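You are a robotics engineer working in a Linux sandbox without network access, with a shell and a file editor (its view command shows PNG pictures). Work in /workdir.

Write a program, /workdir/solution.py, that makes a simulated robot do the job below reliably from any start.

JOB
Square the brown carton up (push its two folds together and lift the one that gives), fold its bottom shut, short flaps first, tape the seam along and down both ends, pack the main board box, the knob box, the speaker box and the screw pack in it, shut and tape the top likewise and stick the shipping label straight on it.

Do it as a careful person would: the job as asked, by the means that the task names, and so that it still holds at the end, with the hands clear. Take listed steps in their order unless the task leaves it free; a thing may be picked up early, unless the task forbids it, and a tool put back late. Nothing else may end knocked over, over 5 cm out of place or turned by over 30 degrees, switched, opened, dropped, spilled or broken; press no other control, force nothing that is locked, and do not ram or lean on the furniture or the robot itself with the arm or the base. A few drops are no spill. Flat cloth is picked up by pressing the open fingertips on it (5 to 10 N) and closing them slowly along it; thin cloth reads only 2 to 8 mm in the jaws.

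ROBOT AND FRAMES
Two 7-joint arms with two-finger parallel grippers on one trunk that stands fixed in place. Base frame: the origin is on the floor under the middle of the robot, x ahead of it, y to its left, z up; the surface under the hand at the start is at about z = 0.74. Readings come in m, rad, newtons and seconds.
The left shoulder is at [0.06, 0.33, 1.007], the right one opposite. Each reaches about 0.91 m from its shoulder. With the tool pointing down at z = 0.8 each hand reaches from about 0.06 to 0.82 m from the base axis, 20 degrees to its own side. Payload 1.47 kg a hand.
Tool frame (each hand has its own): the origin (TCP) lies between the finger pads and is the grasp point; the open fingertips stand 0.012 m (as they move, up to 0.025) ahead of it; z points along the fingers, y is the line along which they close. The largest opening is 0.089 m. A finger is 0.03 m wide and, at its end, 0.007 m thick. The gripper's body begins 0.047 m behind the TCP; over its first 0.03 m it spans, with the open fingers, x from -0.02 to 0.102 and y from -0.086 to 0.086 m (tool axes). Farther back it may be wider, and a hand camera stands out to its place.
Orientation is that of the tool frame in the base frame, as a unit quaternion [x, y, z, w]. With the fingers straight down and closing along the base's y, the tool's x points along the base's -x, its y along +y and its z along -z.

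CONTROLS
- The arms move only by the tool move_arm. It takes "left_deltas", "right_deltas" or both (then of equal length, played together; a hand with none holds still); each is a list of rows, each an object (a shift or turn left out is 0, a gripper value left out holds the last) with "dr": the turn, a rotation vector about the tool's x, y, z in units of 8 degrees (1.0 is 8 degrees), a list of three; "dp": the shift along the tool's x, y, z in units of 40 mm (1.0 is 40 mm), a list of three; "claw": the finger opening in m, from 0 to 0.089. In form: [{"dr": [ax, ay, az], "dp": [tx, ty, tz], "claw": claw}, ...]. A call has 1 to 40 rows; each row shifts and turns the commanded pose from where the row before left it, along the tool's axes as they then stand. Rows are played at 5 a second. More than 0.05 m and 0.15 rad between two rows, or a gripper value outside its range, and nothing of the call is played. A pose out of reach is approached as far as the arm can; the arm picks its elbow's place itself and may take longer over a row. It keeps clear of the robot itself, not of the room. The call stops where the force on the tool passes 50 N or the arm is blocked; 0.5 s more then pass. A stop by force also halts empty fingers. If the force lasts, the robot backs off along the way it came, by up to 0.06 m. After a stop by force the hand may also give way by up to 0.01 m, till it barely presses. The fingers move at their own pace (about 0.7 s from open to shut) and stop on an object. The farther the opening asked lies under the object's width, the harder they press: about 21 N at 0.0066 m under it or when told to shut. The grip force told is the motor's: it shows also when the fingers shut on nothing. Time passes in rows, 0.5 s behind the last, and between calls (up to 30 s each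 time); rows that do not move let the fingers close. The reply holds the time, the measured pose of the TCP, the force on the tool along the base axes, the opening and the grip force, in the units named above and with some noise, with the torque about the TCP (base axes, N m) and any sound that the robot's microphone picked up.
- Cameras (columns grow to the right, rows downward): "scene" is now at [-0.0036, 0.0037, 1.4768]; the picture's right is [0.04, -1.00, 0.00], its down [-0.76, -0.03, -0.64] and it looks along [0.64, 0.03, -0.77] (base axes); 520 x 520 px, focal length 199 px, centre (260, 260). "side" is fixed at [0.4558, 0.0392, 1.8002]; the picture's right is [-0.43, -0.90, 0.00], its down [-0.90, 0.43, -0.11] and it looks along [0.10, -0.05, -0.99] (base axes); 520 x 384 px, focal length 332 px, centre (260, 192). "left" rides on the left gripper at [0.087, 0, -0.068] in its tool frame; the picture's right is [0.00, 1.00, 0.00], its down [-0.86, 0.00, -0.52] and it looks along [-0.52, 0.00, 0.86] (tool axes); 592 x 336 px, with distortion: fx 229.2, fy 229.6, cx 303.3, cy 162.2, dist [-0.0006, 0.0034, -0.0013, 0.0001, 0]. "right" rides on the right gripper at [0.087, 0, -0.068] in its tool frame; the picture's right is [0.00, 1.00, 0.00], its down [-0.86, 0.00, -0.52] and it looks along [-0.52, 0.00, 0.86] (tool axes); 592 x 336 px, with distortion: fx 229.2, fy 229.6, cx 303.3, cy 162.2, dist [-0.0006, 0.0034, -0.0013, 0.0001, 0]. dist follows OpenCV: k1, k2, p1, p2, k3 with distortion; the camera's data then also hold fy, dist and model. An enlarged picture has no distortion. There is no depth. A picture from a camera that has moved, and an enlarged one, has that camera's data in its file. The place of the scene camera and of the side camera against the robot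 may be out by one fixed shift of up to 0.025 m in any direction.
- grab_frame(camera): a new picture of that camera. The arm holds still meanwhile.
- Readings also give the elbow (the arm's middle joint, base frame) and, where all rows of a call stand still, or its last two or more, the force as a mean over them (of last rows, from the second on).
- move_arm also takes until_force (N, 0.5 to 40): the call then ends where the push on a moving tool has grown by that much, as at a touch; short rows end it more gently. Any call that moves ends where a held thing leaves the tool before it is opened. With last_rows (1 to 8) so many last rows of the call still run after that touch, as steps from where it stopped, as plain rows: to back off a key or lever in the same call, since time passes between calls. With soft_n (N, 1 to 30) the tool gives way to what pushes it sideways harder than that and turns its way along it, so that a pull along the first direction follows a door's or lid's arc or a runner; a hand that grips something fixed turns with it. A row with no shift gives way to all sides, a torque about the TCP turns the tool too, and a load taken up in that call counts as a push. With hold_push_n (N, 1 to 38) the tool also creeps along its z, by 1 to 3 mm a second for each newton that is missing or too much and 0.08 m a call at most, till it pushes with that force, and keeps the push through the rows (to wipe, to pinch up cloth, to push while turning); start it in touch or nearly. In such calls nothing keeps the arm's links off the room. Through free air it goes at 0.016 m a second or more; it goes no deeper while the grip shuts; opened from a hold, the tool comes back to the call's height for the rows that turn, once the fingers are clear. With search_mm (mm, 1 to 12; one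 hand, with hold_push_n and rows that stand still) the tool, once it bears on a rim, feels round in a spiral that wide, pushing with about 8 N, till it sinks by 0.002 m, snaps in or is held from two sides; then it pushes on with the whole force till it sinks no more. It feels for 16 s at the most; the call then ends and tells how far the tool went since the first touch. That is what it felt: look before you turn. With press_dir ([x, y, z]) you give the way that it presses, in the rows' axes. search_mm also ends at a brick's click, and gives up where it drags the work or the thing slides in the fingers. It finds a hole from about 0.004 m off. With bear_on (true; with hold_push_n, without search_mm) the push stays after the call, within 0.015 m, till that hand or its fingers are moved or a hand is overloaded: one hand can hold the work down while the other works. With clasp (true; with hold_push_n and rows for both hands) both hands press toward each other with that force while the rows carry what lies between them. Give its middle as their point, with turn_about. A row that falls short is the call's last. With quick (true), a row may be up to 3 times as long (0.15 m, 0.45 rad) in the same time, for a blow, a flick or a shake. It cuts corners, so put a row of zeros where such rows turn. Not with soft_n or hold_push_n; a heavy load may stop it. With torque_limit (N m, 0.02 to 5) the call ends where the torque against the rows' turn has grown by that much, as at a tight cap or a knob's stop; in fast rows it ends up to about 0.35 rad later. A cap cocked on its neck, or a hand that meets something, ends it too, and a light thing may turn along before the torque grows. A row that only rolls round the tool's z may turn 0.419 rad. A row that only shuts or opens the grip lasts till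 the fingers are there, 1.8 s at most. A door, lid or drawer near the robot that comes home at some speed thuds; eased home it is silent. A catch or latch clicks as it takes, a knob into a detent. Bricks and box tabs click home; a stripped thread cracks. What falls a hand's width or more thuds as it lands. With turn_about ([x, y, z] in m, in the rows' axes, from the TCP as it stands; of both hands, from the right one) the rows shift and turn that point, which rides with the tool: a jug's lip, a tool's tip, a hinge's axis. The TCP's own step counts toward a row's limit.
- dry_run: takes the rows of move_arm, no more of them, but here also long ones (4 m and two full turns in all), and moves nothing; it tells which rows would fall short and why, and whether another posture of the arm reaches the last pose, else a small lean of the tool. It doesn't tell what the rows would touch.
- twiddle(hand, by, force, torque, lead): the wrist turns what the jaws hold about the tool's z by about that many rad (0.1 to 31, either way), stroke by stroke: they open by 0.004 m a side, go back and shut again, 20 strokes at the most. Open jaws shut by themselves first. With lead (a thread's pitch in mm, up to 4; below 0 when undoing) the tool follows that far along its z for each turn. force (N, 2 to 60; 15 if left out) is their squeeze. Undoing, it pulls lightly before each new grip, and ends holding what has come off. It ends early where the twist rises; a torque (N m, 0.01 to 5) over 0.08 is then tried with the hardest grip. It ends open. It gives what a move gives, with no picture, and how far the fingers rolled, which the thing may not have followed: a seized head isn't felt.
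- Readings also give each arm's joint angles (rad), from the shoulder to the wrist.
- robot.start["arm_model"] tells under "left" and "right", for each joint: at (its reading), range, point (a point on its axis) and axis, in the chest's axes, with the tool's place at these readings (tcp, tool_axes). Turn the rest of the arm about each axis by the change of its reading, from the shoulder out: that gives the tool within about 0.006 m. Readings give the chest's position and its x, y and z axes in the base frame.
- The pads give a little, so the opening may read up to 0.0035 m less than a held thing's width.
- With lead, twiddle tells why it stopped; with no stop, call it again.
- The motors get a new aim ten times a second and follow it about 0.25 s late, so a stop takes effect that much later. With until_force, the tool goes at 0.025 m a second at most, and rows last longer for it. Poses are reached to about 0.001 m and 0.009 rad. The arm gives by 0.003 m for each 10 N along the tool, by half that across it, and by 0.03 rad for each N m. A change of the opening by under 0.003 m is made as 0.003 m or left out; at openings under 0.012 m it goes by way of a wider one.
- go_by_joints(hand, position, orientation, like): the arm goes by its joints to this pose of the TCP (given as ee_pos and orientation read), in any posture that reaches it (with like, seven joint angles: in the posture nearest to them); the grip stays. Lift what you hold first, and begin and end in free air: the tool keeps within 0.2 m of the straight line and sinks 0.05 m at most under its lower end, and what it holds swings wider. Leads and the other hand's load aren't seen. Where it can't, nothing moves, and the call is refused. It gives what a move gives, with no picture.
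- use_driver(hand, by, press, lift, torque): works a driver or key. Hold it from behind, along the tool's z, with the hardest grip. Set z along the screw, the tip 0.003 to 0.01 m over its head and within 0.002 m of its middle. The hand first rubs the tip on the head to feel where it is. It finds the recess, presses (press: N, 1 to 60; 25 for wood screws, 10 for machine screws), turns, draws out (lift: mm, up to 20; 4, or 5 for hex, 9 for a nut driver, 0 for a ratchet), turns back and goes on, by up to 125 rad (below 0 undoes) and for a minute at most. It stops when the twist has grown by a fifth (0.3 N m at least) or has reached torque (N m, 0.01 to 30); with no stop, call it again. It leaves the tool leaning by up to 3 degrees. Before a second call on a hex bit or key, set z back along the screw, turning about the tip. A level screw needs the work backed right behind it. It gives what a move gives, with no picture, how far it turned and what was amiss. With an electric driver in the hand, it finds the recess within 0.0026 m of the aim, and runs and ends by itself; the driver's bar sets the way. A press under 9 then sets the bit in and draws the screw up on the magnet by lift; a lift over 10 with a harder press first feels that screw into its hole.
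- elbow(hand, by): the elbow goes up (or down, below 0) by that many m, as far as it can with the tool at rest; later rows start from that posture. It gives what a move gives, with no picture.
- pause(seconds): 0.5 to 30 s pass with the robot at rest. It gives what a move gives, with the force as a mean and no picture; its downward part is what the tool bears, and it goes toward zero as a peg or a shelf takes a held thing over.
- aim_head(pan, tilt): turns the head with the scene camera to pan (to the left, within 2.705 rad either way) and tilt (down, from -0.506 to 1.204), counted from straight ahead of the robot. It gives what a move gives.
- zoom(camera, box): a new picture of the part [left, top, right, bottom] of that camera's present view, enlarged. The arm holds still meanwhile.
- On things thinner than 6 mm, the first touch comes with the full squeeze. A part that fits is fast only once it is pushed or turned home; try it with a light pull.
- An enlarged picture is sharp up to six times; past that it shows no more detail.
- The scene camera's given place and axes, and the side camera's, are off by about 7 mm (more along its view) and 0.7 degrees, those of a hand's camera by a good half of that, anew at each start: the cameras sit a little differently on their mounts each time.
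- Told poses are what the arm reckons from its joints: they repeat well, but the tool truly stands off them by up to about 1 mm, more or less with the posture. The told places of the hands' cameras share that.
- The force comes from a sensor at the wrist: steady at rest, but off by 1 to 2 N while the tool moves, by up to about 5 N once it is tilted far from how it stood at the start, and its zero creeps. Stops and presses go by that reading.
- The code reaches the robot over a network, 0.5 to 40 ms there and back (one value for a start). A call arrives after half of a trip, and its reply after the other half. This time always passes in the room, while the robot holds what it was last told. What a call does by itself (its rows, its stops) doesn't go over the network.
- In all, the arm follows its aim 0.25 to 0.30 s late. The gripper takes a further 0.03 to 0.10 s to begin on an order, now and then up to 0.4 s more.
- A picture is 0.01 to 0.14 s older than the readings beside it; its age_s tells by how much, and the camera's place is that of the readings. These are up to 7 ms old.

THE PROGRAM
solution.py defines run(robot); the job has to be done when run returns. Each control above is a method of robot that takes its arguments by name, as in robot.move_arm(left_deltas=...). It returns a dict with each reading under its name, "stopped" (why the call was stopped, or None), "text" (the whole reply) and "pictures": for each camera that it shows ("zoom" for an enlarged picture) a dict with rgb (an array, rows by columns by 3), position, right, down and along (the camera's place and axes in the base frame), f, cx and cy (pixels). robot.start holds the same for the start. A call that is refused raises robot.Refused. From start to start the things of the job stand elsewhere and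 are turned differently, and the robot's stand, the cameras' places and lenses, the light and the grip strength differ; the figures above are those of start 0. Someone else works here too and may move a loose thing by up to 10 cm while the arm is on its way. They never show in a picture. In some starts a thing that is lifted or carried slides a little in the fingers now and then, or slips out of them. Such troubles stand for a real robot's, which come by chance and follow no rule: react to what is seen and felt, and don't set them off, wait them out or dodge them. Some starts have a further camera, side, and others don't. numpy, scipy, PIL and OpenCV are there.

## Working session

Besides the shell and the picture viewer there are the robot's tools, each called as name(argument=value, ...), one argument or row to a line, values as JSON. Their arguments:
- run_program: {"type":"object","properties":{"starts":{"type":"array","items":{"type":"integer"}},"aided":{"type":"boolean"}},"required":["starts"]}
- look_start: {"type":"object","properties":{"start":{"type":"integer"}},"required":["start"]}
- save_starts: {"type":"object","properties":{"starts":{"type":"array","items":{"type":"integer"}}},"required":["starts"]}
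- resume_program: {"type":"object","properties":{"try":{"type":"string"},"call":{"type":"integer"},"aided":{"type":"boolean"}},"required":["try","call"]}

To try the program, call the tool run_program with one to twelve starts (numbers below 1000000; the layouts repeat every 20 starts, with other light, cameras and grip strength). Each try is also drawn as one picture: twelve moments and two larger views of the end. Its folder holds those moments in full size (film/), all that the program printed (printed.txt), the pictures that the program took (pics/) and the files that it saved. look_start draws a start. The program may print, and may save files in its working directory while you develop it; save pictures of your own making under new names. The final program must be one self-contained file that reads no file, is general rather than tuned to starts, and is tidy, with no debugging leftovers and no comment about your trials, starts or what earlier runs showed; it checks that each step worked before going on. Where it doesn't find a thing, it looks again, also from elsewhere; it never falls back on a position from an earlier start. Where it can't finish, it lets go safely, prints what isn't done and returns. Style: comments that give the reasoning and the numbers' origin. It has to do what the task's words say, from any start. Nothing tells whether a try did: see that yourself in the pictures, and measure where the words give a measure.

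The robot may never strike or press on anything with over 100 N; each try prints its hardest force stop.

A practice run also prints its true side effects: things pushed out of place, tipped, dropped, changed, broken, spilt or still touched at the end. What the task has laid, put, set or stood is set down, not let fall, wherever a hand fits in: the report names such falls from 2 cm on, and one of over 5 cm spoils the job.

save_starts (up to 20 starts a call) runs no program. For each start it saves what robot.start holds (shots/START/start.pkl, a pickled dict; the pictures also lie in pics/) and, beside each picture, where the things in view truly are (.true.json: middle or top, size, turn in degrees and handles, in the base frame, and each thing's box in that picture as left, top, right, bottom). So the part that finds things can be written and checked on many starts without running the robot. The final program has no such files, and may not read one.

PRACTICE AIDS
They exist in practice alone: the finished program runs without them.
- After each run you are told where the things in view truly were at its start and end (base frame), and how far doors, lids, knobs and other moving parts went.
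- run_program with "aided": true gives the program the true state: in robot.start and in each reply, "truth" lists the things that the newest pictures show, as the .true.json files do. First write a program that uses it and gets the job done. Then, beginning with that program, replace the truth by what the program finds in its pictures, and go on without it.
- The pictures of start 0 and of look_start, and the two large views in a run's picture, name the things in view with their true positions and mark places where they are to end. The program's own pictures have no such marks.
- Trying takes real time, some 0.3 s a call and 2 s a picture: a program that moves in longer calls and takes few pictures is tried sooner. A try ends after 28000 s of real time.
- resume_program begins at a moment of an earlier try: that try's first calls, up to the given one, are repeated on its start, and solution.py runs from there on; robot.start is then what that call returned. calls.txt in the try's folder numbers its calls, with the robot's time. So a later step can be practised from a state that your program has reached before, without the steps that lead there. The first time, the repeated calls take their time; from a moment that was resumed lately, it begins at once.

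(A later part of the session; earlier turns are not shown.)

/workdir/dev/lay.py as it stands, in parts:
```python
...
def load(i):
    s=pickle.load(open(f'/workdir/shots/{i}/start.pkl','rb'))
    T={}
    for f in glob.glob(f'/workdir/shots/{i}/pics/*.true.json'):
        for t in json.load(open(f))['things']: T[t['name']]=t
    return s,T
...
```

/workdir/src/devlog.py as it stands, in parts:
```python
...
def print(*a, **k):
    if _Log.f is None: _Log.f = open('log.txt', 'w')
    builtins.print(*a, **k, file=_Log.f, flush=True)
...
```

```bash
cd /workdir/src; cat p5.py
```

```text
# ---------------------------------------------------------------- hand poses at the carton

class Rim(NamedTuple):
    """A frame on the carton: m runs along the long walls, and h across them, to the right of m."""
    c: np.ndarray
    m: np.ndarray
    h: np.ndarray

    def at(self, m=0.0, h=0.0, z=0.0):
        return self.c + self.m * m + self.h * h + Z * z


def rim_of(spot, height):
    return Rim(vec(spot.x, spot.y, TABLE + height), heading(spot.yaw), heading(spot.yaw - 90))


def squeezing(rim, hand, angle):
    """Closed fingers on the flat carton's fold, when the end wall at the raised fold has come up by angle.

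    The right hand goes round that wall's hinge. The left hand is the stop, and leans out of the way of the other end
    wall. Both draw the carton to the right, so that the leaning hand stays over the place that the carton has left."""
    c, s = cs(angle)
    slide, radius = 0.073 * (1 - c), 0.173 - min(0.013, angle * 0.0005)
    if hand == 'left':
        m, z, lean = 0.116, 0.002 + angle * 0.0001, 5 + 0.39 * angle
    else:
        m, z, lean = -0.115 - radius * c, max(0.002 + radius * s, 0.0045), min(15 + 0.4 * angle, 50)
    return placing((0, SIDE[hand] * 0.007, TIP), rim.at(m - slide, z=z), leaning(SIDE[hand] * rim.m, lean, rim.h))


def folding(hinge, out, angle, lean, radius=0.068):
    """Closed fingers on the outside of a flap that is folded in by angle."""
    c, s = cs(angle)
    along, normal, R = Z * c - out * s, out * c + Z * s, leaning(out, lean, out)
    nearest = (box(0.015, 0.007, (0,)) @ R.T @ normal).min()
    return placing((0, 0, TIP), hinge + along * radius + normal * (0.002 - nearest), R)


def side_pinch(rim, angle):
    """The long flap at +h, folded in by angle and held by its side edge, which leaves the space over the carton free."""
    c, s = cs(angle)
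    along = Z * c - rim.h * s
    return Pose(rim.at(0.113, 0.091, -0.0015) + along * 0.068, frame(-rim.m * cs(65)[1] - along * cs(65)[0], -along))


def top_pinch(rim):
    """The upright long flap at -h, held from above."""
    return Pose(rim.at(h=-0.091, z=0.08), frame(-Z, -rim.m))


# The gun is held just behind its roll, where its weight twists the grip least. Its roller is 0.012 in radius.
GUN_GRASP, HANDLE, ROLLER = Pose(vec(-0.04, 0, 0.038), frame(-Z, X)), 0.021, vec(0.1415, -0.036, 0.029)


def taping(rim, m, z, lean):
    """The gun with its roller's axis at m and z, and its handle leant from upright toward +m."""
    c, s = cs(lean)
    return placing(ROLLER, rim.at(m, z=z), np.column_stack([-Z * c - rim.m * s, Z * s - rim.m * c, -rim.h]))


def label_pinch(point, ahead, pitch):
    """Fingertips at point, one over and one under a label that runs on along ahead."""
    c, s = cs(pitch)
    return placing((0, 0, TIP), point, frame(ahead * c - Z * s, np.cross(ahead, Z)))


def grasps(shape, tilts):
    """Ways to hold an item across its width, as the tool's poses in its frame. The fingers end 4 mm over the table."""
    alongs = (0, -0.012, 0.012) if shape.size[0] > 0.06 else (0,)
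    for tilt in tilts:
        for turn in np.arange(0, 360, max(shape.period, 30)):
            for along in alongs:
                point = heading(turn) * along + Z * (0.015 + 0.012 * abs(cs(tilt)[1]))
                yield placing((0, 0, 0.012), point, leaning(heading(turn), tilt, heading(turn)))


# The hand fits only into the middle of the carton, its camera along the seam. So each item goes in there, at this
# m and h, and the long ones are then pushed aside to the last h. That puts all four side by side on the floor.
SLOTS = {'main board box': (-0.055, 0.008, 0.059), 'knob box': (0.058, 0.008, 0.064),
         'speaker box': (-0.036, -0.011, None), 'screw pack': (0.036, -0.011, None)}
WALLS = Shape(BROWN, tuple(box(x, y, (0, UPRIGHT + FLAP)) for x, y in (
    ((0.114, 0.13), 0.11), ((-0.13, -0.114), 0.11), (0.13, (0.0895, 0.11)), (0.13, (-0.11, -0.0895)))))


# ---------------------------------------------------------------- the job

class Job:
    def __init__(self, robot):
        self.bot = Bot(robot)
        self.scene = Scene(self.bot)
        self.held = {}           # for a hand that holds something: its name, the grasp and the width
        self.height = UPENDED    # of the rim that is uppermost
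        self.across = self.along = self.gun_home = None

    def steps(self):
        closing = [('fold the short flaps of the %s in', self.fold_short_flaps),
                   ('fold one long flap of the %s in', self.fold_far_flap),
                   ('turn the seam of the %s toward the robot', lambda: self.swing(self.along)),
                   ('fold the other long flap of the %s in', self.fold_last_flap),
                   ('tape the %s', self.tape)]
        return [('find the things', self.look_round),
                ('make room', self.make_room),
                ('square the carton up', self.square_up),
                ('stand it on its head', self.tip_up),
                *[(what % 'bottom', step) for what, step in closing],
                ('turn it over', self.turn_over),
                ('turn it across', lambda: self.swing(self.across)),
                *[('pack the ' + name, lambda name=name: self.pack(name)) for name in SLOTS],
                *[(what % 'top', step) for what, step in closing],
                ('stick the label on', self.stick_label),
                ('tidy up', self.tidy_up)]

    def look_round(self):
        """The work spots lie where both arms work well, and far enough from the table's edge to carry the carton."""
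        self.scene.survey()
        edge = 0.5 - self.scene.margin((0.5, -0.15))
        edge = next(x for x in np.arange(0.1, 0.6, 0.005) if self.scene.margin((x, -0.15)) > 0)
        self.across, self.along = Spot(max(0.47, edge + 0.075), -0.15, 90), Spot(max(0.5, edge + 0.11), -0.15, 180)
        self.gun_home = self.scene.spots['gun']

    # ------------------------------------------------------------ taking and setting down

    def is_easy(self, hand, *paths):
        return all(self.bot.plan(hand, path)[1].min() < 2 for path in paths)

    def room(self, name, at, width):
        """How near the hand comes to other things when it goes down on this one."""
        return gap(hand_outline(width + 0.016), [at.backed(0.13), at], self.bot.obstacles(name))

    def take(self, hand, name, grasp, width):
        """Grips a thing on the table and lifts it, after a last look with the hand's camera."""
        bot, scene = self.bot, self.scene
        shape, spot = scene.shapes[name], scene.spots[name]
        bot.reach(hand, spot.pose.then(grasp).backed(0.13), spot.pose.then(grasp))
        bot.grip(hand, 0.089)
        expect(scene.look(name, shape, spot, 0.03, hand, 20), 'the %s is not where it was' % name)
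        if shape.period < 30:
            scene.note(name, shape, scene.spots[name]._replace(yaw=spot.yaw))
        expect(scene.spots[name].matches(spot, 0.012, 10), 'the %s has been moved' % name)
        at = scene.spots[name].pose.then(grasp)
        bot.move(**{hand: [at.backed(0.1), at.backed(0.045)]}, step=0.025, claw=width + 0.016)
        bot.touch(hand, at, 6)
        expect(np.linalg.norm(bot.pose(hand).p - at.p) < 0.004, 'the fingers met something at the ' + name)
        expect(abs(bot.grip(hand, 0) - width) < 0.005, 'the fingers missed the ' + name)
        self.held[hand] = name, grasp, width
        bot.loads[hand] = grasp.inverse().carries(np.vstack(shape.parts + shape.bulk))
        del bot.solids[name]
        bot.move(**{hand: [at.raised(0.02), at.raised(0.1)]}, step=0.015)
        self.check_hold(hand)

    def check_hold(self, hand):
        name, _, width = self.held[hand]
        if self.bot.opening(hand) < width - 0.006:
            self.forget(hand)
            raise Stuck('the %s slipped out of the fingers' % name)

    def forget(self, hand):
        name = self.held.pop(hand)[0]
        self.bot.loads[hand] = np.zeros((0, 3))
        self.scene.note(name, self.scene.shapes[name], self.scene.spots[name])

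    def set_down(self, hand, spot, floor=0.0, over=0.1, slowly=0.025):
        """Lowers what the hand holds till it stands, lets go and backs off."""
        bot = self.bot
        name, grasp, width = self.held[hand]
        at = spot.pose.raised(floor).then(grasp)
        bot.reach(hand, at.raised(over), at)
        self.check_hold(hand)
        bot.move(**{hand: at.raised(slowly)}, step=0.02, rest=1)
        bot.touch(hand, at.raised(-0.012), 4)
        self.check_hold(hand)
        if bot.pose(hand).p[2] - at.p[2] > 0.015:
            bot.move(**{hand: at.raised(over)}, step=0.02)
            raise Stuck('the %s came down on something' % name)
        bot.grip(hand, width + 0.01)
        self.scene.spots[name] = spot
        self.forget(hand)
        bot.sync(hand)
        bot.leave(**{hand: Z * (0.032 if floor else over)})

    def let_go(self):
        """Puts back what the hands hold, and takes them out of the way."""
        bot = self.bot
        bot.sync(*HANDS)
        for hand in HANDS:
            try:
                if hand not in self.held:
                    bot.grip(hand, min(bot.opening(hand) + 0.008, 0.089))
                    bot.leave(**{hand: -0.03 * bot.pose(hand).R[:, 2]})
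                bot.leave(**{hand: Z * np.clip(TABLE + 0.33 - bot.pose(hand).p[2], 0, 0.22)})
                if hand in self.held:
                    self.set_down(hand, self.scene.spots[self.held[hand][0]])
                bot.park(hand)
            except (Stuck, bot.robot.Refused) as trouble:
                print('The %s hand could not get clear: %s' % (hand, trouble))

    # ------------------------------------------------------------ making room

    def squeeze_room(self, hand, u, solids):
        """How near a hand comes to the solids when it squares the carton, working u off the fold's middle."""
        rim = rim_of(self.scene.spots['carton'], 0)
        path = [squeezing(rim, hand, angle).shifted(rim.h * u) for angle in range(0, 121, 10)]
        first = path[0].shifted(rim.m * (0.005 if hand == 'left' else -0.013))
        return gap(hand_outline(0), [first.raised(0.1), first] + path, solids)

    def squeeze_place(self):
        solids = self.bot.obstacles('carton')
        return max((0, -0.015, 0.015, -0.03, 0.03),
                   key=lambda u: min([0.012] + [self.squeeze_room(hand, u, solids) for hand in HANDS]))

    def hinders(self, shape, spot):
        """Whether a thing at this spot would be in the way of squaring the carton or of the work on it."""
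        zone = Solid(Spot(self.along.x + 0.04, self.along.y, 0), (0.46, 0.34, 0.1))
        if zone.distance(spot.pose.carries(np.vstack(shape.parts + shape.bulk))).min() < 0:
            return True
        flat = self.scene.shapes['carton'] is FLAT
        return flat and min(self.squeeze_room(hand, self.squeeze_place(), shape.solids(spot)) for hand in HANDS) < 0.006

    def make_room(self):
        scene = self.scene
        scene.locate('carton', turn=45)
        for name in ITEMS:
            scene.locate(name)
            if self.hinders(ITEMS[name], scene.spots[name]):
                self.move_aside(name)
        scene.locate('gun')
        spot = scene.spots['gun']
        if self.hinders(GUN, spot):
            aside = [spot._replace(y=spot.y - dy) for dy in np.arange(0.03, 0.16, 0.01)]
            target = next((s for s in aside if not self.hinders(GUN, s._replace(y=s.y + 0.01))), aside[-1])
            self.take('right', 'gun', GUN_GRASP, HANDLE)
            self.set_down('right', target)
            self.bot.park('right')

    def move_aside(self, name):
        """Sets an item on a free spot that the left hand reaches with ease."""
        shape, spot, width = ITEMS[name], self.scene.spots[name], ITEMS[name].size[1]
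        others, corners = self.bot.obstacles(name), np.vstack(shape.parts)
        places = sorted(block(np.arange(0.3, 0.7, 0.02), np.arange(0.08, 0.42, 0.02), (0,)),
                        key=lambda p: math.dist(p[:2], (0.5, 0.2)))
        free = [s for p in places for s in (Spot(*p[:2], yaw) for yaw in (0, 90, 180, 270))
                if self.scene.margin(s) > shape.size[0] / 2 + 0.015 and gap(corners, [s.pose], others) > 0.03]
        free = [s for s in free[:60] if not self.hinders(shape, s)]
        for grasp in grasps(shape, (0, 15, -15, 28, -28, 40, -40)):
            at = spot.pose.then(grasp)
            for hand in HANDS if self.room(name, at, width) > 0.002 else ():
                if self.is_easy(hand, [at.backed(0.13), at]):
                    for target in free[:12]:
                        to = target.pose.then(grasp)
                        if self.room(name, to, width) > 0.01 and self.is_easy(hand, [to.raised(0.1), to]):
                            self.take(hand, name, grasp, width)
                            self.set_down(hand, target)
                            self.bot.park(hand)
                            return
        raise Stuck('the %s cannot be taken' % name)

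    # ------------------------------------------------------------ moving the carton

    def approach(self, **paths):
        """Brings the hands to the starts of their paths, and makes sure that the carton has not been moved meanwhile."""
        spot = self.scene.spots['carton']
        for hand, path in paths.items():
            self.bot.reach(hand, *path)
        if not self.scene.stands('carton'):
            self.bot.park(*paths)
            self.scene.locate('carton', turn=45)
            expect(self.scene.spots['carton'].matches(spot, 0.004, 2), 'the carton has been moved')
            for hand, path in paths.items():
                self.bot.reach(hand, *path)

    def see_carton(self, around=None, shut=False, hands=HANDS):
        self.scene.locate('carton', standing(self.height, shut), around, hands=hands, turn=45)
        return rim_of(self.scene.spots['carton'], self.height)

    def square_up(self):
        """Pushes the folds together and lifts the one that gives.

        Card springs back by half at first and less the longer it is held, so the walls are held at 135 degrees
        till they stay square."""
        bot, scene = self.bot, self.scene
        self.make_room()
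        spot, u = scene.spots['carton'], self.squeeze_place()
        rim = rim_of(spot, 0)

        def way(hand, *angles):
            return [squeezing(rim, hand, angle).shifted(rim.h * u) for angle in angles]

        beside = {'left': way('left', 0)[0].shifted(rim.m * 0.005), 'right': way('right', 0)[0].shifted(rim.m * -0.013)}
        self.approach(**{h: [beside[h].raised(0.1), beside[h]] + way(h, 40, 80, 120) for h in HANDS})
        bot.move(**{h: beside[h].raised(0.06) for h in HANDS}, claw=0, rest=3)
        for hand in HANDS:
            bot.touch(hand, beside[hand].raised(-0.006), 4)
            expect(bot.pose(hand).p[2] - beside[hand].p[2] < 0.003, 'a finger did not get down beside the fold')
        bot.move(**beside)
        bot.move(**{h: way(h, 0) for h in HANDS}, step=0.002, rest=2)
< truncated lines 297-368 >
...d, lean = cs(180 * share), SIDE[hand] * rim.h, 30 - 60 * share
            height = lift + LONG * s + (0.112 * c if c > 0 else -0.0795 * c)
            roll, edge = rot(rim.h, -180 * share), math.copysign(0.015, lean)
            point = vec(spot.x, spot.y, TABLE + height) + roll @ (outward * (WIDE + out) + Z * edge)
            return placing((-edge, 0, fingertip(0.06)), point, roll @ frame(-outward * cs(lean)[0] - Z * cs(lean)[1], -Z))

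        self.carry(hold, rim.h)
        self.height = UPRIGHT
        self.see_carton()

    def swing(self, goal):
        """Takes the carton by the top of a long flap and turns it to the goal."""
        bot = self.bot
        self.see_carton()
        spot = self.scene.spots['carton']
        if spot.matches(goal, 0.012, 4):
            return
        way = [top_pinch(rim_of(Spot(*(vec(*spot) + (vec(*goal) - spot) * t)), self.height)) for t in np.linspace(0, 1, 8)]
        bot.park('left')
        self.approach(right=[way[0].raised(0.07)] + way + [way[-1].raised(0.07)])
        bot.grip('right', 0.06)
        bot.move(right=way[0], step=0.015)
        bot.grip('right', 0)
        bot.move(right=[pose.raised(0.002) for pose in way] + way[-1:], step=0.01, turn=0.06, rest=2)
        bot.grip('right', 0.04)
        bot.sync('right')
        bot.leave(right=Z * 0.07)
        self.scene.note('carton', standing(self.height), goal)
        self.see_carton()
        expect(self.scene.spots['carton'].matches(goal, 0.012, 4), 'the carton did not follow the hand')

    # ------------------------------------------------------------ closing

    def fold_short_flaps(self):
        """Folds both at once, so that their pushes cancel. Held well past level, they stay low."""
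        bot = self.bot
        self.swing(self.across)
        rim = rim_of(self.scene.spots['carton'], self.height)

        def way(*angles):
            return {h: [folding(rim.at(SIDE[h] * 0.115), SIDE[h] * rim.m, a, 40 - min(a, 90) / 4) for a in angles] for h in HANDS}

        self.approach(**{h: [path[0].raised(0.07)] + path for h, path in way(-20, 30, 80, 118).items()})
        bot.move(**{h: [path[0].raised(0.06), path[0]] for h, path in way(-20).items()}, step=0.015, claw=0, rest=3)
        zero = {h: bot.force(h) for h in HANDS}
        bot.move(**way(*range(-10, 111, 10), 118), step=0.01, rest=3)
        pushes = [np.linalg.norm(bot.force(h) - zero[h]) for h in HANDS]
        print('pushes', pushes)
        bot.call('pause', seconds=10)
        bot.move(**way(100, 80, 60, 40), step=0.01)
        bot.leave(left=Z * 0.08, right=Z * 0.08)
        expect(min(pushes) > 2, 'a short flap was not felt')

    def fold_far_flap(self):
        """The short flaps stand up a little and would catch the long one, so the right hand holds both down."""
        bot = self.bot
        self.swing(self.across)
        rim = rim_of(self.scene.spots['carton'], self.height)
        pin = placing((-0.015, 0, 0.014), rim.at(h=-0.005, z=-0.003), leaning(-rim.h, 15, rim.h))
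        pinch, ready = side_pinch(rim, 0), side_pinch(rim, 0).shifted(rim.m * 0.05)
        bot.park('right')
        self.approach(left=[ready.raised(0.1), ready] + [side_pinch(rim, a) for a in (0, 40, 75)],
                      right=[pin.raised(0.13), pin])
        bot.grip('right', 0.085)
        bot.move(left=[ready, pinch], step=0.015, claw=0.04)
        bot.grip('left', 0)
        bot.move(right=pin.raised(0.045), step=0.02, rest=3)
        zero = bot.force('right')
        bot.move(right=pin, step=0.008, rest=3)
        print('pin', bot.force('right') - zero)
        expect(3 < (bot.force('right') - zero)[2] < 25, 'the short flaps are not where they should be')
        bot.move(left=[side_pinch(rim, a) for a in range(5, 46, 5)], step=0.006)
        bot.leave(right=Z * 0.13 - rim.h * 0.03)
        bot.move(left=[side_pinch(rim, a) for a in range(50, 76, 5)], step=0.006)
        bot.call('pause', seconds=6)
        bot.move(left=[side_pinch(rim, a) for a in range(70, 44, -5)], step=0.006)
        bot.grip('left', 0.03)
        bot.leave(left=rim.m * 0.06)
        bot.leave(left=Z * 0.08)

    def fold_last_flap(self):
        """The left hand pins its flap, and with it the carton, while the right hand folds the other."""
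        bot = self.bot
        self.swing(self.along)
        rim = rim_of(self.scene.spots['carton'], self.height)

        def way(hand, *angles):
            return [folding(rim.at(h=SIDE[hand] * 0.091), SIDE[hand] * rim.h, a, 25, 0.069 - 0.003 * SIDE[hand]) for a in angles]

        first = {'left': way('left', 25)[0], 'right': way('right', -15)[0]}
        self.approach(**{h: [first[h].raised(0.07), first[h]] + way(h, 60, 94) for h in HANDS})
        bot.move(**{h: [first[h].raised(0.06), first[h]] for h in HANDS}, step=0.015, claw=0)
        bot.move(left=way('left', *range(34, 95, 10)), step=0.006)
        bot.press('left', 14)
        print('left', bot.pose('left').p[2] - way('left', 90)[0].p[2])
        expect(bot.pose('left').p[2] - way('left', 90)[0].p[2] < 0.008, 'a long flap does not go down')
        bot.move(right=way('right', *range(-6, 95, 10)), step=0.008, rest=3)
        print('right', bot.pose('right').p[2] - way('right', 90)[0].p[2], bot.force('right'))
        bot.call('pause', seconds=6)
        bot.sync('left')
        bot.move(**{h: way(h, 80, 65, 50, 35) for h in HANDS}, step=0.01)
        bot.leave(left=Z * 0.06, right=Z * 0.06)

    def tape(self):
        bot, scene = self.bot, self.scene
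        bot.park('right')
        rim = self.see_carton()
        scene.locate('gun')
        seam = placing((0, 0, fingertip(0.07)), rim.at(0.075, z=0.005), frame(-Z, rim.m))
        self.approach(left=[seam.raised(0.1), seam, self.side_pin(rim).raised(0.02)])
        bot.grip('left', 0.07)
        bot.move(left=seam, step=0.01)
        bot.press('left', 14)
        print('seam', bot.pose('left').p[2] - seam.p[2])
        expect(bot.pose('left').p[2] - seam.p[2] < 0.005, 'the flaps do not lie flat')
        rim = self.see_carton(shut=True, hands=())
        self.take('right', 'gun', GUN_GRASP, HANDLE)
        self.run_gun(rim)
        bot.sync('left')
        bot.leave(left=Z * 0.1)
        bot.park('left')
        self.set_down('right', self.gun_home if self.height == UPRIGHT else scene.spots['gun'])
        bot.park('right')
        self.see_carton(shut=True)

    @staticmethod
    def side_pin(rim):
        """Closed fingers on the left flap, clear of the gun's way."""
        R = leaning(rim.h, 35, rim.m)
        return placing((0, -0.007 * np.sign(R[2, 1]), TIP), rim.at(0.03, 0.068, 0.002), R)

    def run_gun(self, rim):
        """Rolls up the far end, along the seam and down the near end. Tape sticks where the roller bears with 3 N.

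        The gun stays near upright while the left hand is ahead of it. For the near end it leans 56 degrees:
        with less its side plate meets the rim, with more its handle comes near the robot."""
        bot, grasp = self.bot, self.held['right'][1]

        def tool(m, z, lean):
            return taping(rim, m, z, lean).then(grasp)

        aside = [tool(-0.1, 0.1, lean).shifted(-0.15 * rim.h) for lean in (56, 15)]
        bot.reach('right', *aside, tool(-0.155, 0.04, 15), tool(-0.13, -0.07, 15), tool(-0.117, 0.012, 15),
                  tool(-0.04, 0.012, 0), tool(0.125, 0.012, 56), tool(0.125, -0.07, 56), tool(0.24, -0.06, 8))
        zeros = []    # the force reading shifts with the hand's tilt
        for pose in aside:
            bot.move(right=pose, rest=5)
            zeros.append(bot.force('right'))
        self.check_hold('right')

        def roll(normal, *way):
            """Goes through these places; returns the force with which the carton bears on the roller."""
            bot.move(right=[tool(*place) for place in way], step=0.005, turn=0.05, rest=3)
            force = (bot.force('right') - zeros[1] - (zeros[0] - zeros[1]) * (way[-1][2] - 15) / 41) @ normal
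            print('   roll', np.round(way[-1], 4), round(force, 1))
            return force

        bot.move(right=[tool(-0.155, 0.04, 15), tool(-0.15, -0.07, 15)], step=0.02)
        bot.heard = ''
        for m in np.arange(-0.137, -0.112, 0.002):
            force = roll(-rim.m, (m, -0.07, 15))
            if force > 4.5:
                break
        expect(force > 3, 'the roller does not meet the carton')
        for z in (-0.06, -0.045, -0.03, -0.015, 0):
            m += np.clip(5 - force, -2, 2) * 0.0008    # hand and grip give about 1 mm for each N across the gun
            force = roll(-rim.m, (m, z, 15))
        z = 0.012
        force = roll(Z, *[(-LONG + (m + LONG) * cs(a)[0], z * cs(a)[1], 15) for a in (30, 60, 90)], (-0.11, z, 14))
        for m, lean in ((-0.095, 11), (-0.07, 6), (-0.04, 0), (0, 14), (0.04, 28), (0.08, 43), (0.11, 54)):
            z += np.clip(force - 8, -4, 4) * 0.0003 - 0.0008 * (m >= 0)
            force = roll(Z, (m, z, lean))
            if lean == 0:    # from here on the tape holds the flaps, and the left hand makes way
                pin = self.side_pin(rim)
                bot.sync('left')
                bot.leave(left=Z * 0.025)
                bot.grip('left', 0)
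                bot.move(left=pin.raised(0.015))
                bot.move(left=pin, step=0.005)
                bot.press('left', 18)
        m = LONG + 0.007
        force = roll(rim.m, *[(LONG + 0.007 * cs(a)[1], z * cs(a)[0], 56) for a in (0, 30, 60, 90)], (m, -0.005, 56))
        for z in (-0.012, -0.025, -0.04, -0.055, -0.07):
            m += np.clip(force - 5, -2, 2) * 0.0006
            force = roll(rim.m, (m, z, 56))
        # Drawn away and stood up, the gun brings its blade onto the tape.
        bot.move(right=[tool(m, -0.06, lean) for m, lean in ((0.14, 52), (0.16, 42), (0.2, 22), (0.22, 15), (0.245, 8))],
                 step=0.007, turn=0.06)
        print('heard', bot.heard[-60:])
        bot.leave(right=-0.15 * rim.h + Z * 0.05)
        expect('snap' in bot.heard, 'the tape was not cut')

    # ------------------------------------------------------------ packing

    def way_in(self, name, rim):
        """A grasp that suits both the table and the item's slot, and the item's spot there; or None."""
        shape, spot, carton = ITEMS[name], self.scene.spots[name], self.scene.spots['carton']
        width, place, walls = shape.size[1], rim.at(*SLOTS[name][:2]), WALLS.solids(self.scene.spots['carton'])
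        for grasp in grasps(shape, (0, 10, -10)):
            at = spot.pose.then(grasp)
            for turn in np.arange(0, 360, max(shape.period, 30)) if self.room(name, at, width) > 0.002 else ():
                slot = Spot(*place[:2], carton.yaw + turn)
                to = slot.pose.raised(FLOOR).then(grasp)
                if (gap(hand_outline(width + 0.01), [to], walls) > 0.003
                        and self.is_easy('left', [at.backed(0.13), at], [to.raised(0.2), to])):
                    return grasp, slot

    def pack(self, name):
        bot, scene, shape = self.bot, self.scene, ITEMS[name]
        bot.park(*HANDS)
        self.swing(self.across)
        rim = rim_of(scene.spots['carton'], FLOOR)
        scene.locate(name)
        if not self.way_in(name, rim):
            self.move_aside(name)
        grasp, slot = self.way_in(name, rim) or expect(False, 'the %s cannot be taken' % name)
        self.take('left', name, grasp, shape.size[1])
        self.approach(left=[slot.pose.raised(FLOOR + 0.2).then(grasp), slot.pose.raised(FLOOR).then(grasp)])
        self.set_down('left', slot, FLOOR, 0.2, 0.19)
        del bot.solids[name]
        m, h, aside = SLOTS[name]
        if aside:
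            R = frame(-Z, -np.sign(m) * rim.m)
            start, end = (placing((0, 0, TIP), rim.at(np.sign(m) * 0.046, middle - shape.size[1] / 2 - reach, 0.005), R)
                          for middle, reach in ((h, 0.015), (aside, 0.008)))
            bot.grip('left', 0)
            bot.move(left=start.raised(0.032), step=0.01)
            bot.touch('left', start, 4)
            expect(bot.pose('left').p[2] - start.p[2] < 0.01, 'the fingers do not get down beside the ' + name)
            bot.move(left=[end, end.shifted(-0.01 * rim.h)], step=0.006)
        bot.leave(left=Z * 0.2)
        self.peek(name, rim)

    def peek(self, name, rim):
        self.scene.view('left', rim.at() + box(0.13, 0.13, (0,)))

    # ------------------------------------------------------------ the label

    def stick_label(self):
        """Peels the label off by its overhang, lays its far end down first and rubs it on."""
        bot, scene = self.bot, self.scene
        rim = self.see_carton(shut=True)
        scene.locate('label', turn=30)
        scene.overlook('left', scene.spots['label'])
        expect(scene.look('label', LABEL, scene.spots['label'], 0.03, 'left', 10), 'the label has been moved')
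        label = scene.spots['label'].pose
        edge, ahead = label.carries((-0.057, 0, 0.075)), label.R[:, 0]
        before, pinch, *pull = [label_pinch(edge + ahead * x + Z * z, ahead, 25) for x, z in (
            (-0.02, 0.012), (0.012, -0.003), (-0.01, 0.004), (-0.1, 0.02), (-0.1, 0.15))]
        bot.reach('left', before.backed(0.03).raised(0.08), before, pinch, *pull)
        bot.move(left=before, step=0.02, claw=0.025, rest=2)
        expect(scene.stands('label'), 'the label has been moved')
        bot.move(left=pinch, step=0.006, rest=2)
        bot.grip('left', 0)
        bot.move(left=pull[:2], step=0.006)
        bot.move(left=pull[2], step=0.02)

        # It droops, so it is lowered on an arc about the place for its far edge, beside the seam as the leaflet shows.
        def laying(angle, pitch):
            return label_pinch(rim.at(-0.057 + 0.103 * cs(angle)[0], 0.036, 0.0025 + 0.103 * cs(angle)[1]), -rim.m, pitch)

        def rubbing(m, h, z):
            return placing((0, 0, TIP), rim.at(m, h, z), leaning(unit(-rim.h - rim.m), 25, -rim.h))

        arc = [laying(*pair) for pair in ((36, 20), (28, 20), (20, 26), (13, 33), (8, 40))]
        self.approach(left=[arc[0].raised(0.04)] + arc, right=[rubbing(-0.03, -0.12, 0.12), rubbing(-0.025, 0.036, 0.02)])
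        bot.grip('right', 0)
        bot.move(left=arc, step=0.006, rest=2)
        bot.move(right=rubbing(-0.025, 0.036, 0.03))
        bot.touch('right', rubbing(-0.025, 0.036, -0.01), 8)
        bot.move(left=arc[-1].raised(0.004), claw=0.008, rest=3)
        bot.move(left=arc[-1].shifted(rim.m * 0.036 + Z * 0.01), step=0.004)
        bot.leave(left=rim.m * 0.03 + rim.h * 0.15 + Z * 0.1)
        bot.sync('right')
        bot.leave(right=Z * 0.02)
        bot.park('left')
        for m in (0, 0.025, 0.045, -0.045):
            bot.move(right=rubbing(m, 0.036, 0.025))
            bot.touch('right', rubbing(m, 0.036, -0.01), 8)
            bot.leave(right=Z * 0.02)
        bot.leave(right=Z * 0.08)
        bot.park('right')
        self.see_carton(shut=True)

    def tidy_up(self):
        self.bot.park(*HANDS)
```

```bash
cd /workdir/src; cat p6.py devlog.py x1.py vload.py v1.py; cat ../dev/last.sh; cat ../layouts.txt | head -60
```

```text
def run(robot):
    job = Job(robot)
    steps = job.steps()
    for done, (what, step) in enumerate(steps):
        for _ in range(3):
            try:
                step()
                break
            except (Stuck, robot.Refused) as trouble:
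                print('Trouble trying to %s: %s' % (what, trouble))
                job.let_go()
        else:
            print('Not done: ' + '; '.join(what for what, _ in steps[done:]))
            return
    print('The carton is packed, taped and labelled.')

# ---- dev only
import builtins, pickle, os, time, traceback
np.set_printoptions(precision=4, suppress=True, linewidth=220)
class _Log:
    f = None; n = 0; pics = 0; truth = {}; keep = False; last = None
def print(*a, **k):
    if _Log.f is None: _Log.f = open('log.txt', 'w')
    builtins.print(*a, **k, file=_Log.f, flush=True)
def truth(r):
    return {t['name']: t for t in r.get('truth') or []}
def state(T):
    c = T.get('brown carton')
    s = ' '.join('%s=%s' % (''.join(w[0] for w in n.split()[2:]), t['now']) for n, t in sorted(T.items()) if 'now' in t)
    return '%s %s' % (c and (c['centre'], c['yaw'], c['tilt']), s)
_call = Bot.call
def call(self, control, **a):
    _Log.n += 1
    try:
        r = _call(self, control, **a)
    except self.robot.Refused as e:
        print('   REFUSED', _Log.n, control, str(e)[:200]); raise
    _Log.last = r
    if truth(r): _Log.truth = truth(r)
    extra = [l[:130] for l in r['text'].split('\n') if not l.startswith(('left_', 'right_', 'chest', 'head ', 'clock', 'stops so far', 'left joints', 'right joints')) and 'rip' not in l[:12] and 'as much as was asked' not in l]
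    if extra and control not in ('zoom', 'grab_frame'): print('   !! call', _Log.n, control, extra)
    if control == 'go_by_joints': print('   joints', _Log.n, a['hand'], np.round(a['like'], 1), 't=%.0f' % r['clock'])
    if control == 'zoom':
        _Log.pics += 1
        if _Log.keep:
            pic = r['pictures']['zoom']; d = {'truth': r.get('truth'), 'camera': a['camera'], 'pic': dict(pic)}; d['pic']['rgb'] = cv2.imencode('.png', pic['rgb'])[1]
            pickle.dump(d, open('v%03d.pkl' % _Log.n, 'wb'))
    return r
Bot.call = call
def tspot(T, n, shape):
    key = {'gun': 'blue tape gun', 'label': 'shipping label', 'carton': 'brown carton'}.get(n, n)
    if key not in T: return None
    t = T[key]; c = t['centre']
    if n == 'carton':
        if shape.size[2] > 0.05 and shape is not TUBE and 'brown carton inside' in T: c = T['brown carton inside']['top']
        return Spot(c[0], c[1], t['yaw'] + 180)
    if n == 'gun': return Spot(*(vec(*c) - 0.017 * heading(t['yaw'] + 90))[:2], t['yaw'])
    if n == 'leaflet': return Spot(*(vec(*c) - 0.0965 * heading(t['yaw'] + 90))[:2], t['yaw'] + 90)
    return Spot(c[0], c[1], t['yaw'] + 90)
_search = View.search
def search(self, *a, **k):
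    r = _search(self, *a, **k); _Log.share = r[1]; return r
View.search = search
_look = Scene.look
def look(self, name, shape, around, radius, camera='scene', *a, **k):
    pose = _look(self, name, shape, around, radius, camera, *a, **k)
    s = tspot(_Log.truth, name, shape); e = ''
    if s and pose is not None:
        d = pose.p - s.pose.p; e = 'err %.1f %.1f %.1f' % (d[0] * 1000, d[1] * 1000, wrapped(spot_of(pose).yaw - s.yaw, shape.period))
    print('  look', _Log.n, name, camera, 'NONE' if pose is None else np.round(self.spots[name], 3), '%.2f' % _Log.share, e, state(_Log.truth) if name == 'carton' else '')
    return pose
Scene.look = look
_stands = Scene.stands
def stands(self, name):
    r = _stands(self, name)
    if not r: print('  NOT STANDING', _Log.n, name)
    return r
Scene.stands = stands
_calibrate = calibrate
def calibrate(*a):
    r = _calibrate(*a); print('  calibrate', r[0] and np.array(list(r[0].values())).round(4).tolist(), r[2]); return r
def run(robot):
    _Log.keep = True
    b = Bot(robot); s = Scene(b); t0 = time.time()
    try:
        s.survey()
        print(s.table[:, 0].round(2).tolist())
        for n in list(ITEMS) + ['label', 'gun']:
            hand = HANDS[n == 'gun']; s.overlook(hand, s.spots[n], 0.22 + 0.07 * (n in ('label', 'gun')))
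            s.look(n, s.shapes[n], s.spots[n], 0.11, hand, 30)
    except Exception:
        print(traceback.format_exc())
    print('clock', b.last['clock'], 'real', time.time() - t0)
import pickle, glob, cv2, numpy as np
def vload(f):
    d = pickle.load(open(f, 'rb')); d['pic']['rgb'] = cv2.imdecode(d['pic']['rgb'], 1); return d
def montage(ims, cols, f='/tmp/m.png', scale=1, names=None):
    ims = [cv2.resize(i, None, fx=scale, fy=scale, interpolation=cv2.INTER_AREA if scale < 1 else cv2.INTER_CUBIC) if scale != 1 else i.copy() for i in ims]
    w = max(i.shape[1] for i in ims); h = max(i.shape[0] for i in ims)
    M = np.zeros((h * ((len(ims) + cols - 1) // cols), w * cols, 3), np.uint8)
    for k, i in enumerate(ims):
        if i.ndim == 2: i = np.dstack([i] * 3)
        i = np.ascontiguousarray(i)
        if names: cv2.putText(i, str(names[k]), (3, 12), 0, 0.45, (255, 255, 0))
        M[k // cols * h:k // cols * h + i.shape[0], k % cols * w:k % cols * w + i.shape[1]] = i
    cv2.imwrite(f, M[..., ::-1])
exec(open('p1.py').read()); exec(open('p3.py').read())
from vload import *
import time, sys
np.set_printoptions(precision=4, suppress=True, linewidth=200)
def draw(pic, view, shape, pose, im=None, col=(255, 0, 0)):
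    im = pic['rgb'].copy() if im is None else im
    if pose is None: return im
    local, _ = view.outline(shape, pose)
    for u, v in view.project(pose.carries(local)): cv2.circle(im, (int(u), int(v)), 0, col)
    return im
def tspot(T, n):
    t = T[n]; c = t['centre']
    if n == 'brown carton': return Spot(c[0], c[1], t['yaw'] + 180)
    if n == 'blue tape gun': return Spot(*(vec(*c) - 0.017 * heading(t['yaw'] + 90))[:2], t['yaw'])
    if n == 'leaflet': return Spot(*(vec(*c) - 0.0965 * heading(t['yaw'] + 90))[:2], t['yaw'] + 90)
    return Spot(c[0], c[1], t['yaw'] + 90)
def err(pose, s, period):
    if pose is None: return 'NONE'
    e = spot_of(pose); d = (pose.p - s.pose.p) @ s.pose.R
    return '(%.1f %.1f mm %.1f)' % (d[0] * 1000, d[1] * 1000, wrapped(e.yaw - s.yaw, period))
if __name__ == '__main__':
  ims = []
  for s in (0, 13, 14):
    D = [vload(f) for f in sorted(glob.glob('../runs/030_start%d/v*.pkl' % s))]
    T = {t['name']: t for d in D for t in d.get('truth', [])}
    cam = ['scene'] * 4 + ['right'] * 4 + ['left'] * 6
    Vs = [View(d['pic']) for d in D]
    tc = {'scene': Vs[0].table_colour(), 'right': Vs[5].table_colour(), 'left': Vs[8].table_colour()}; print(s, tc)
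    for v, c in zip(Vs, cam): v.colours -= tc[c]
    t0 = time.time(); pose, sh = Vs[0].search(FLAT, vec(0.52, -0.12), 0.25, np.arange(45, 140, 15)); ts = tspot(T, 'brown carton')
    print('flat', err(pose, ts, 360), sh, time.time() - t0)
    for k in (3, 4, 5, 8):
        p, sh = Vs[k].fit(FLAT, pose); print('  view', k, err(p, ts, 360), '%.2f' % sh)
    t0 = time.time(); mounts, p, res = calibrate([(cam[k], Vs[k]) for k in (3, 4, 5, 8)], pose); print('cal', err(p, ts, 360), res, time.time() - t0)
    for c in mounts: print('  ', c, mounts[c])
    for v, c in zip(Vs, cam): v.camera = moved(v.told, mounts[c])
    im = D[1]['pic']['rgb'].copy()
    for k, (n, shp) in enumerate(list(ITEMS.items()) + [('shipping label', LABEL)]):
        t0 = time.time(); p, sh = Vs[1].search(shp, vec(0.55, 0.12), 0.35); ts = tspot(T, n); t1 = time.time() - t0
        draw(None, Vs[1], shp, p, im)
        q, sh2 = Vs[9 + k].search(shp, vec(ts.x + .03, ts.y - .02), 0.11)
        print(n, err(p, ts, shp.period), '%.2f %.1fs' % (sh, t1), 'hand', err(q, ts, shp.period), '%.2f' % sh2)
    ims.append(im)
    p, sh = Vs[2].search(GUN, vec(0.55, -0.55), 0.25); ts = tspot(T, 'blue tape gun'); im = draw(D[2]['pic'], Vs[2], GUN, p)
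    print('gun', err(p, ts, 360), '%.2f' % sh, *[(err(q, ts, 360), round(sh, 2)) for q, sh in (Vs[k].fit(GUN, p) for k in (6, 7))])
    ims.append(im)
    p, sh = Vs[0].search(LEAFLET, vec(0.8, -0.15), 0.25, np.arange(-30, 31, 15)); ims.append(draw(D[0]['pic'], Vs[0], LEAFLET, p))
    if 'leaflet' in T: print('leaflet', err(p, tspot(T, 'leaflet'), 360), sh)
  montage(ims, 3)
#!/bin/bash
# montage of zoom pictures of the last run: cols scale pattern count
cd /workdir; d=$(ls -d runs/* | tail -1); echo $d
python3 dev/mont.py ${1:-3} ${2:-1} $(ls $d/pics/*.png | grep -v "/000_" | grep "${3:-zoom}" | tail -${4:-12})
cut -c1-260 $d/log.txt | tail -${5:-80}
== 0 ['scene', 'right', 'left', 'side'] [0.4218, 0.1913, 1.0442] [0.4316, -0.1675, 1.0628] [0.0, 0.0, 1.007]
   brown carton [0.543, -0.144, 0.742] [0.23, 0.096, 0.004] -80.0  [0.74, 0.743]
   main board box [0.538, 0.083, 0.753] [0.052, 0.105, 0.026] -99.0  [0.74, 0.766]
   brown carton inside [0.501, -0.151, 0.833] [0.218, 0.168] -80.0  
   knob box [0.495, 0.215, 0.754] [0.042, 0.078, 0.028] 154.0  [0.74, 0.768]
   speaker box [0.635, 0.261, 0.755] [0.046, 0.046, 0.03] -141.0  [0.74, 0.77]
   screw pack [0.806, -0.064, 0.756] [0.046, 0.046, 0.033] -28.0  [0.74, 0.773]
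   shipping label [0.742, 0.205, 0.815] [0.092, 0.114, 0.0] -94.0  [0.814, 0.816]
   brown carton left bottom flap [0.45, -0.134, 0.749] None None 0.0 
   brown carton front bottom flap [0.45, -0.16, 0.742] None None 0.0 
   brown carton left wall [0.539, -0.119, 0.749] None None 2.0 
   brown carton back bottom flap [0.48, -0.337, 0.752] None None 0.0 
   brown carton back wall [0.573, -0.322, 0.752] None None 178.0 
   label feeder [0.768, 0.203, 0.777] [0.12, 0.118, 0.075] -94.0  [0.74, 0.815]
== 1 ['scene', 'right', 'left', 'side'] [0.4358, 0.1569, 1.0075] [0.4278, -0.178, 1.0429] [0.0001, -0.0, 1.007]
   brown carton [0.566, -0.121, 0.742] [0.23, 0.096, 0.004] -90.0  [0.74, 0.743]
   main board box [0.506, 0.11, 0.753] [0.052, 0.105, 0.026] 9.0  [0.74, 0.766]
   brown carton inside [0.524, -0.121, 0.833] [0.218, 0.168] -90.0  
   knob box [0.499, 0.247, 0.754] [0.042, 0.078, 0.028] 131.0  [0.74, 0.768]
   speaker box [0.591, 0.06, 0.755] [0.046, 0.046, 0.03] -120.0  [0.74, 0.77]
   screw pack [0.595, 0.273, 0.756] [0.046, 0.046, 0.033] -153.0  [0.74, 0.773]
   shipping label [0.725, 0.14, 0.815] [0.092, 0.114, 0.0] -62.0  [0.814, 0.816]
   brown carton left bottom flap [0.476, -0.096, 0.749] None None 0.0 
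   brown carton front bottom flap [0.472, -0.121, 0.742] None None 0.0 
   brown carton back bottom flap [0.473, -0.301, 0.752] None None 0.0 
   brown carton left wall [0.566, -0.096, 0.749] None None 2.0 
   brown carton back wall [0.567, -0.301, 0.752] None None 178.0 
   label feeder [0.748, 0.152, 0.777] [0.12, 0.118, 0.075] -62.0  [0.74, 0.815]
== 2 ['scene', 'right', 'left', 'side'] [0.4208, 0.1926, 1.031] [0.4083, -0.2173, 1.0449] [0.0, -0.0001, 1.007]
   brown carton [0.475, -0.155, 0.742] [0.23, 0.096, 0.004] -81.0  [0.74, 0.743]
   main board box [0.473, 0.063, 0.753] [0.052, 0.105, 0.026] 20.0  [0.74, 0.766]
   brown carton inside [0.433, -0.161, 0.833] [0.218, 0.168] -81.0  
   knob box [0.55, 0.209, 0.754] [0.042, 0.078, 0.028] -59.0  [0.74, 0.768]
   speaker box [0.704, 0.267, 0.755] [0.046, 0.046, 0.03] -123.0  [0.74, 0.77]
   screw pack [0.609, 0.072, 0.756] [0.046, 0.046, 0.033] 85.0  [0.74, 0.773]
   shipping label [0.685, 0.14, 0.815] [0.092, 0.114, 0.0] -90.0  [0.814, 0.816]
   brown carton left bottom flap [0.382, -0.143, 0.749] None None 0.0 
   brown carton front bottom flap [0.382, -0.169, 0.742] None None 0.0 
   brown carton left wall [0.471, -0.13, 0.749] None None 2.0 
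   brown carton back bottom flap [0.409, -0.346, 0.752] None None 0.0 
   brown carton back wall [0.502, -0.332, 0.752] None None 178.0 
   label feeder [0.711, 0.14, 0.777] [0.12, 0.118, 0.075] -90.0  [0.74, 0.815]
== 3 ['scene', 'right', 'left', 'side'] [0.5481, 0.3222, 0.9892] [0.4377, -0.1506, 1.0267] [-0.0001, -0.0, 1.0069]
   brown carton [0.512, -0.069, 0.742] [0.23, 0.096, 0.004] -86.0  [0.74, 0.743]
   main board box [0.407, 0.149, 0.753] [0.052, 0.105, 0.026] -165.0  [0.74, 0.766]
   brown carton inside [0.47, -0.072, 0.833] [0.218, 0.168] -86.0  
   knob box [0.34, 0.277, 0.754] [0.042, 0.078, 0.028] 74.0  [0.74, 0.768]
   speaker box [0.468, 0.273, 0.755] [0.046, 0.046, 0.03] 73.0  [0.74, 0.77]
   screw pack [0.397, 0.357, 0.756] [0.046, 0.046, 0.033] 126.0  [0.74, 0.773]
   shipping label [0.615, 0.185, 0.815] [0.092, 0.114, 0.0] -113.0  [0.814, 0.816]
   label feeder [0.639, 0.174, 0.777] [0.12, 0.118, 0.075] -113.0  [0.74, 0.815]
   brown carton back bottom flap [0.432, -0.256, 0.752] None None 0.0 
   brown carton front bottom flap [0.418, -0.076, 0.742] None None 0.0 
   brown carton left bottom flap [0.42, -0.051, 0.749] None None 0.0 
   brown carton back wall [0.526, -0.248, 0.752] None None 178.0 
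   brown carton left wall [0.51, -0.044, 0.749] None None 2.0 
== 4 ['scene', 'right', 'left', 'side'] [0.4169, 0.2012, 1.0484] [0.4246, -0.1843, 1.0138] [-0.0, 0.0001, 1.007]
   brown carton [0.615, -0.1, 0.742] [0.23, 0.096, 0.004] -90.0  [0.74, 0.743]
   main board box [0.482, 0.114, 0.753] [0.052, 0.105, 0.026] 134.0  [0.74, 0.766]
   brown carton inside [0.573, -0.1, 0.833] [0.218, 0.168] -90.0  
```

```bash
cd /workdir/src; sed -n 290,375p p5.py
```

```text
        self.approach(**{h: [beside[h].raised(0.1), beside[h]] + way(h, 40, 80, 120) for h in HANDS})
        bot.move(**{h: beside[h].raised(0.06) for h in HANDS}, claw=0, rest=3)
        for hand in HANDS:
            bot.touch(hand, beside[hand].raised(-0.006), 4)
            expect(bot.pose(hand).p[2] - beside[hand].p[2] < 0.003, 'a finger did not get down beside the fold')
        bot.move(**beside)
        bot.move(**{h: way(h, 0) for h in HANDS}, step=0.002, rest=2)
        bot.move(**{h: way(h, 4, 7, 10, 15, 20, 25, 30) for h in HANDS}, step=0.003)
        bot.move(**{h: way(h, *range(40, 121, 10)) for h in HANDS}, step=0.006)
        arc = [way('right', a)[0].shifted(rim.m * 0.073 * (cs(120)[0] - cs(a)[0])) for a in range(120, 39, -10)]
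        hold = 10
        for _ in range(4):
            bot.call('pause', seconds=hold)
            bot.move(right=arc, step=0.008)
            bot.call('pause', seconds=2)
            tube = scene.locate('carton', TUBE, Spot(*rim.at(-0.13)[:2], spot.yaw), 0.05, (), 20)
            lean = math.degrees(math.asin(tube.R[:, 2] @ tube.R[:, 0]))
            print('lean', lean)
            if lean > -2:
                break
            hold = min(-0.8 * lean, 15)
            bot.move(right=arc[::-1], step=0.008)
        expect(abs(lean) < 8, 'the carton does not stay square')
        bot.leave(left=rim.m * 0.02 + Z * 0.04, right=Z * 0.04)
        bot.leave(left=rim.m * 0.02 + Z * 0.18, right=Z * 0.08)

    def carry(self, hold, across):
        """Clasps the carton between the half-open fingers of both hands, and carries it.

        hold(hand, share, lift, out) is a hand's pose at a share of the way, out from the wall along across."""
        bot, shares = self.bot, np.linspace(0, 1, 19)

        def both(*how):
            return {hand: hold(hand, *how) for hand in HANDS}

        def squeeze():
            return (bot.force('left') - bot.force('right')) @ across / 2

        self.approach(**{h: [hold(h, 0, 0.12, 0.045), hold(h, 0, 0, 0.02)] + [hold(h, t, 0.04, 0) for t in shares[::2]]
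                         + [hold(h, 1, 0, 0), hold(h, 1, 0.1, 0.04)] for h in HANDS})
        bot.move(**both(0, 0.11, 0.04), claw=0.06, rest=2)
        bot.move(**both(0, 0, 0.015), step=0.02, rest=3)
        zero = squeeze()
        for out in np.arange(0.003, -0.0111, -0.002):
            bot.move(**both(0, 0, out), step=0.003, rest=3)
            if squeeze() - zero > 7.5:
                break
        print('squeeze', out, squeeze() - zero)
        expect(squeeze() - zero > 5, 'the hands do not meet the carton')
        bot.move(**both(0, 0.04, out), step=0.008)
        bot.move(**{h: [hold(h, t, 0.04, out) for t in shares] + [hold(h, 1, 0.01, out)] for h in HANDS}, step=0.012, turn=0.09)
        bot.move(**both(1, -0.001, out), step=0.003, rest=2)
        bot.move(**both(1, 0, 0.03), step=0.005)
        bot.sync(*HANDS)
        bot.move(**both(1, 0.1, 0.04))

    def tip_up(self):
        """Tips the lying carton onto its top flaps, which brings the bottom flaps up."""
        tube = self.scene.locate('carton', TUBE, turn=45)
        start, goal, middle = self.scene.spots['carton'], self.across, tube.carries((0, 0, WIDE))

        def hold(hand, share, lift, out):
            m, (c, s) = heading(start.yaw + (goal.yaw - start.yaw) * share), cs(90 * share)
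            centre = middle + (goal.pose.p - middle) * share
            centre[2] = TABLE + lift + WIDE * c + (END - 0.001) * s
            R = rot(m, 90 * share - 50) @ leaning(SIDE[hand] * m, 50, SIDE[hand] * m)
            return placing((-0.015, 0, fingertip(0.06)), centre + SIDE[hand] * m * (LONG + out), R)

        self.carry(hold, heading(start.yaw))
        self.see_carton(goal)

    def turn_over(self):
        """Rolls the carton half a turn between the hands. They lean from 30 degrees up to 30 down on the way,
        so that they come from above at both ends, and bear on whichever edge of the fingertips leads."""
        rim = self.see_carton(shut=True)
        spot = self.scene.spots['carton']

        def hold(hand, share, lift, out):
            (c, s), outward, lean = cs(180 * share), SIDE[hand] * rim.h, 30 - 60 * share
            height = lift + LONG * s + (0.112 * c if c > 0 else -0.0795 * c)
            roll, edge = rot(rim.h, -180 * share), math.copysign(0.015, lean)
            point = vec(spot.x, spot.y, TABLE + height) + roll @ (outward * (WIDE + out) + Z * edge)
            return placing((-edge, 0, fingertip(0.06)), point, roll @ frame(-outward * cs(lean)[0] - Z * cs(lean)[1], -Z))

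        self.carry(hold, rim.h)
        self.height = UPRIGHT
```

View /workdir/start0/pics/000_scene.png

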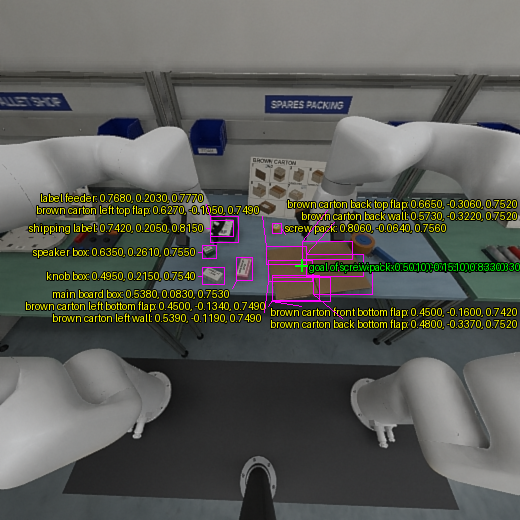

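```bash
cd /workdir/src; python3 - <<'E'
import pickle
L=pickle.load(open('layouts.pkl','rb'))
print(type(L), L[0])
s=pickle.load(open('../shots/0/start.pkl','rb'))
print([k for k in s])
print(s['text'][:600])
E
tail -5 ../runs/026_start10/calls.txt | cut -c1-300; ls ../runs/026_start10 | head -20
```

```text
<class 'dict'> {'carton': (np.float64(0.5423619256265128), np.float64(-0.1437067765379889), 100.0), 'leaflet': (np.float64(0.8695020128284945), np.float64(-0.27552147595938814), -16.291315971858722), 'gun': (np.float64(0.6875293869839513), np.float64(-0.5257873436792319), 31.421178888111857), 'main board box': (0.538, 0.083, -9.0), 'knob box': (0.495, 0.215, 244.0), 'speaker box': (0.635, 0.261, -51.0), 'screw pack': (0.806, -0.064, 62.0), 'shipping label': (0.742, 0.205, -4.0)}
['stopped', 'text', 'clock', 'left_ee_pos', 'left_orientation', 'left_contact_force', 'left_torque', 'left_gripper_width', 'left_gripper_force', 'left_joint angles', 'left_elbow', 'right_ee_pos', 'right_orientation', 'right_contact_force', 'right_torque', 'right_gripper_width', 'right_gripper_force', 'right_joint angles', 'right_elbow', 'chest position', 'chest axes', 'head pan, tilt', 'pictures', 'arm_model']
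clock: 0.0
left_ee_pos: [0.4218, 0.1913, 1.0442]
left_orientation: [-0.001, 1.0, 0.0, -0.001]
left_contact_force: [0.0, 0.0, 0.0]
left_torque: [0.0, 0.0, 0.0]
left_gripper_width: 0.0888
left_gripper_force: 0.1
left_joint angles: [0.677, -0.321, -0.267, 2.133, -0.087, 1.321, -2.695]
left_elbow: [0.034, 0.3692, 1.3011]
right_ee_pos: [0.4316, -0.1675, 1.0628]
right_orientation: [0.0, 1.0, 0.0, 0.001]
right_contact_force: [0.0, 0.0, 0.0]
right_torque: [0.0, 0.0, 0.0]
right_gripper_width: 0.0888
right_gripper_force: 0.1
right_joint angles: [1.475, -0.431, -0.867, 2.016, -0.33, 1.421, -2.435]
right_
229 468.6 s move_arm
230 469.7 s move_arm
231 470.9 s move_arm
232 473.6 s move_arm
233 473.6 s zoom
calls.txt
film
film.png
ik.pkl
log.txt
pics
printed.txt
solution.py
```

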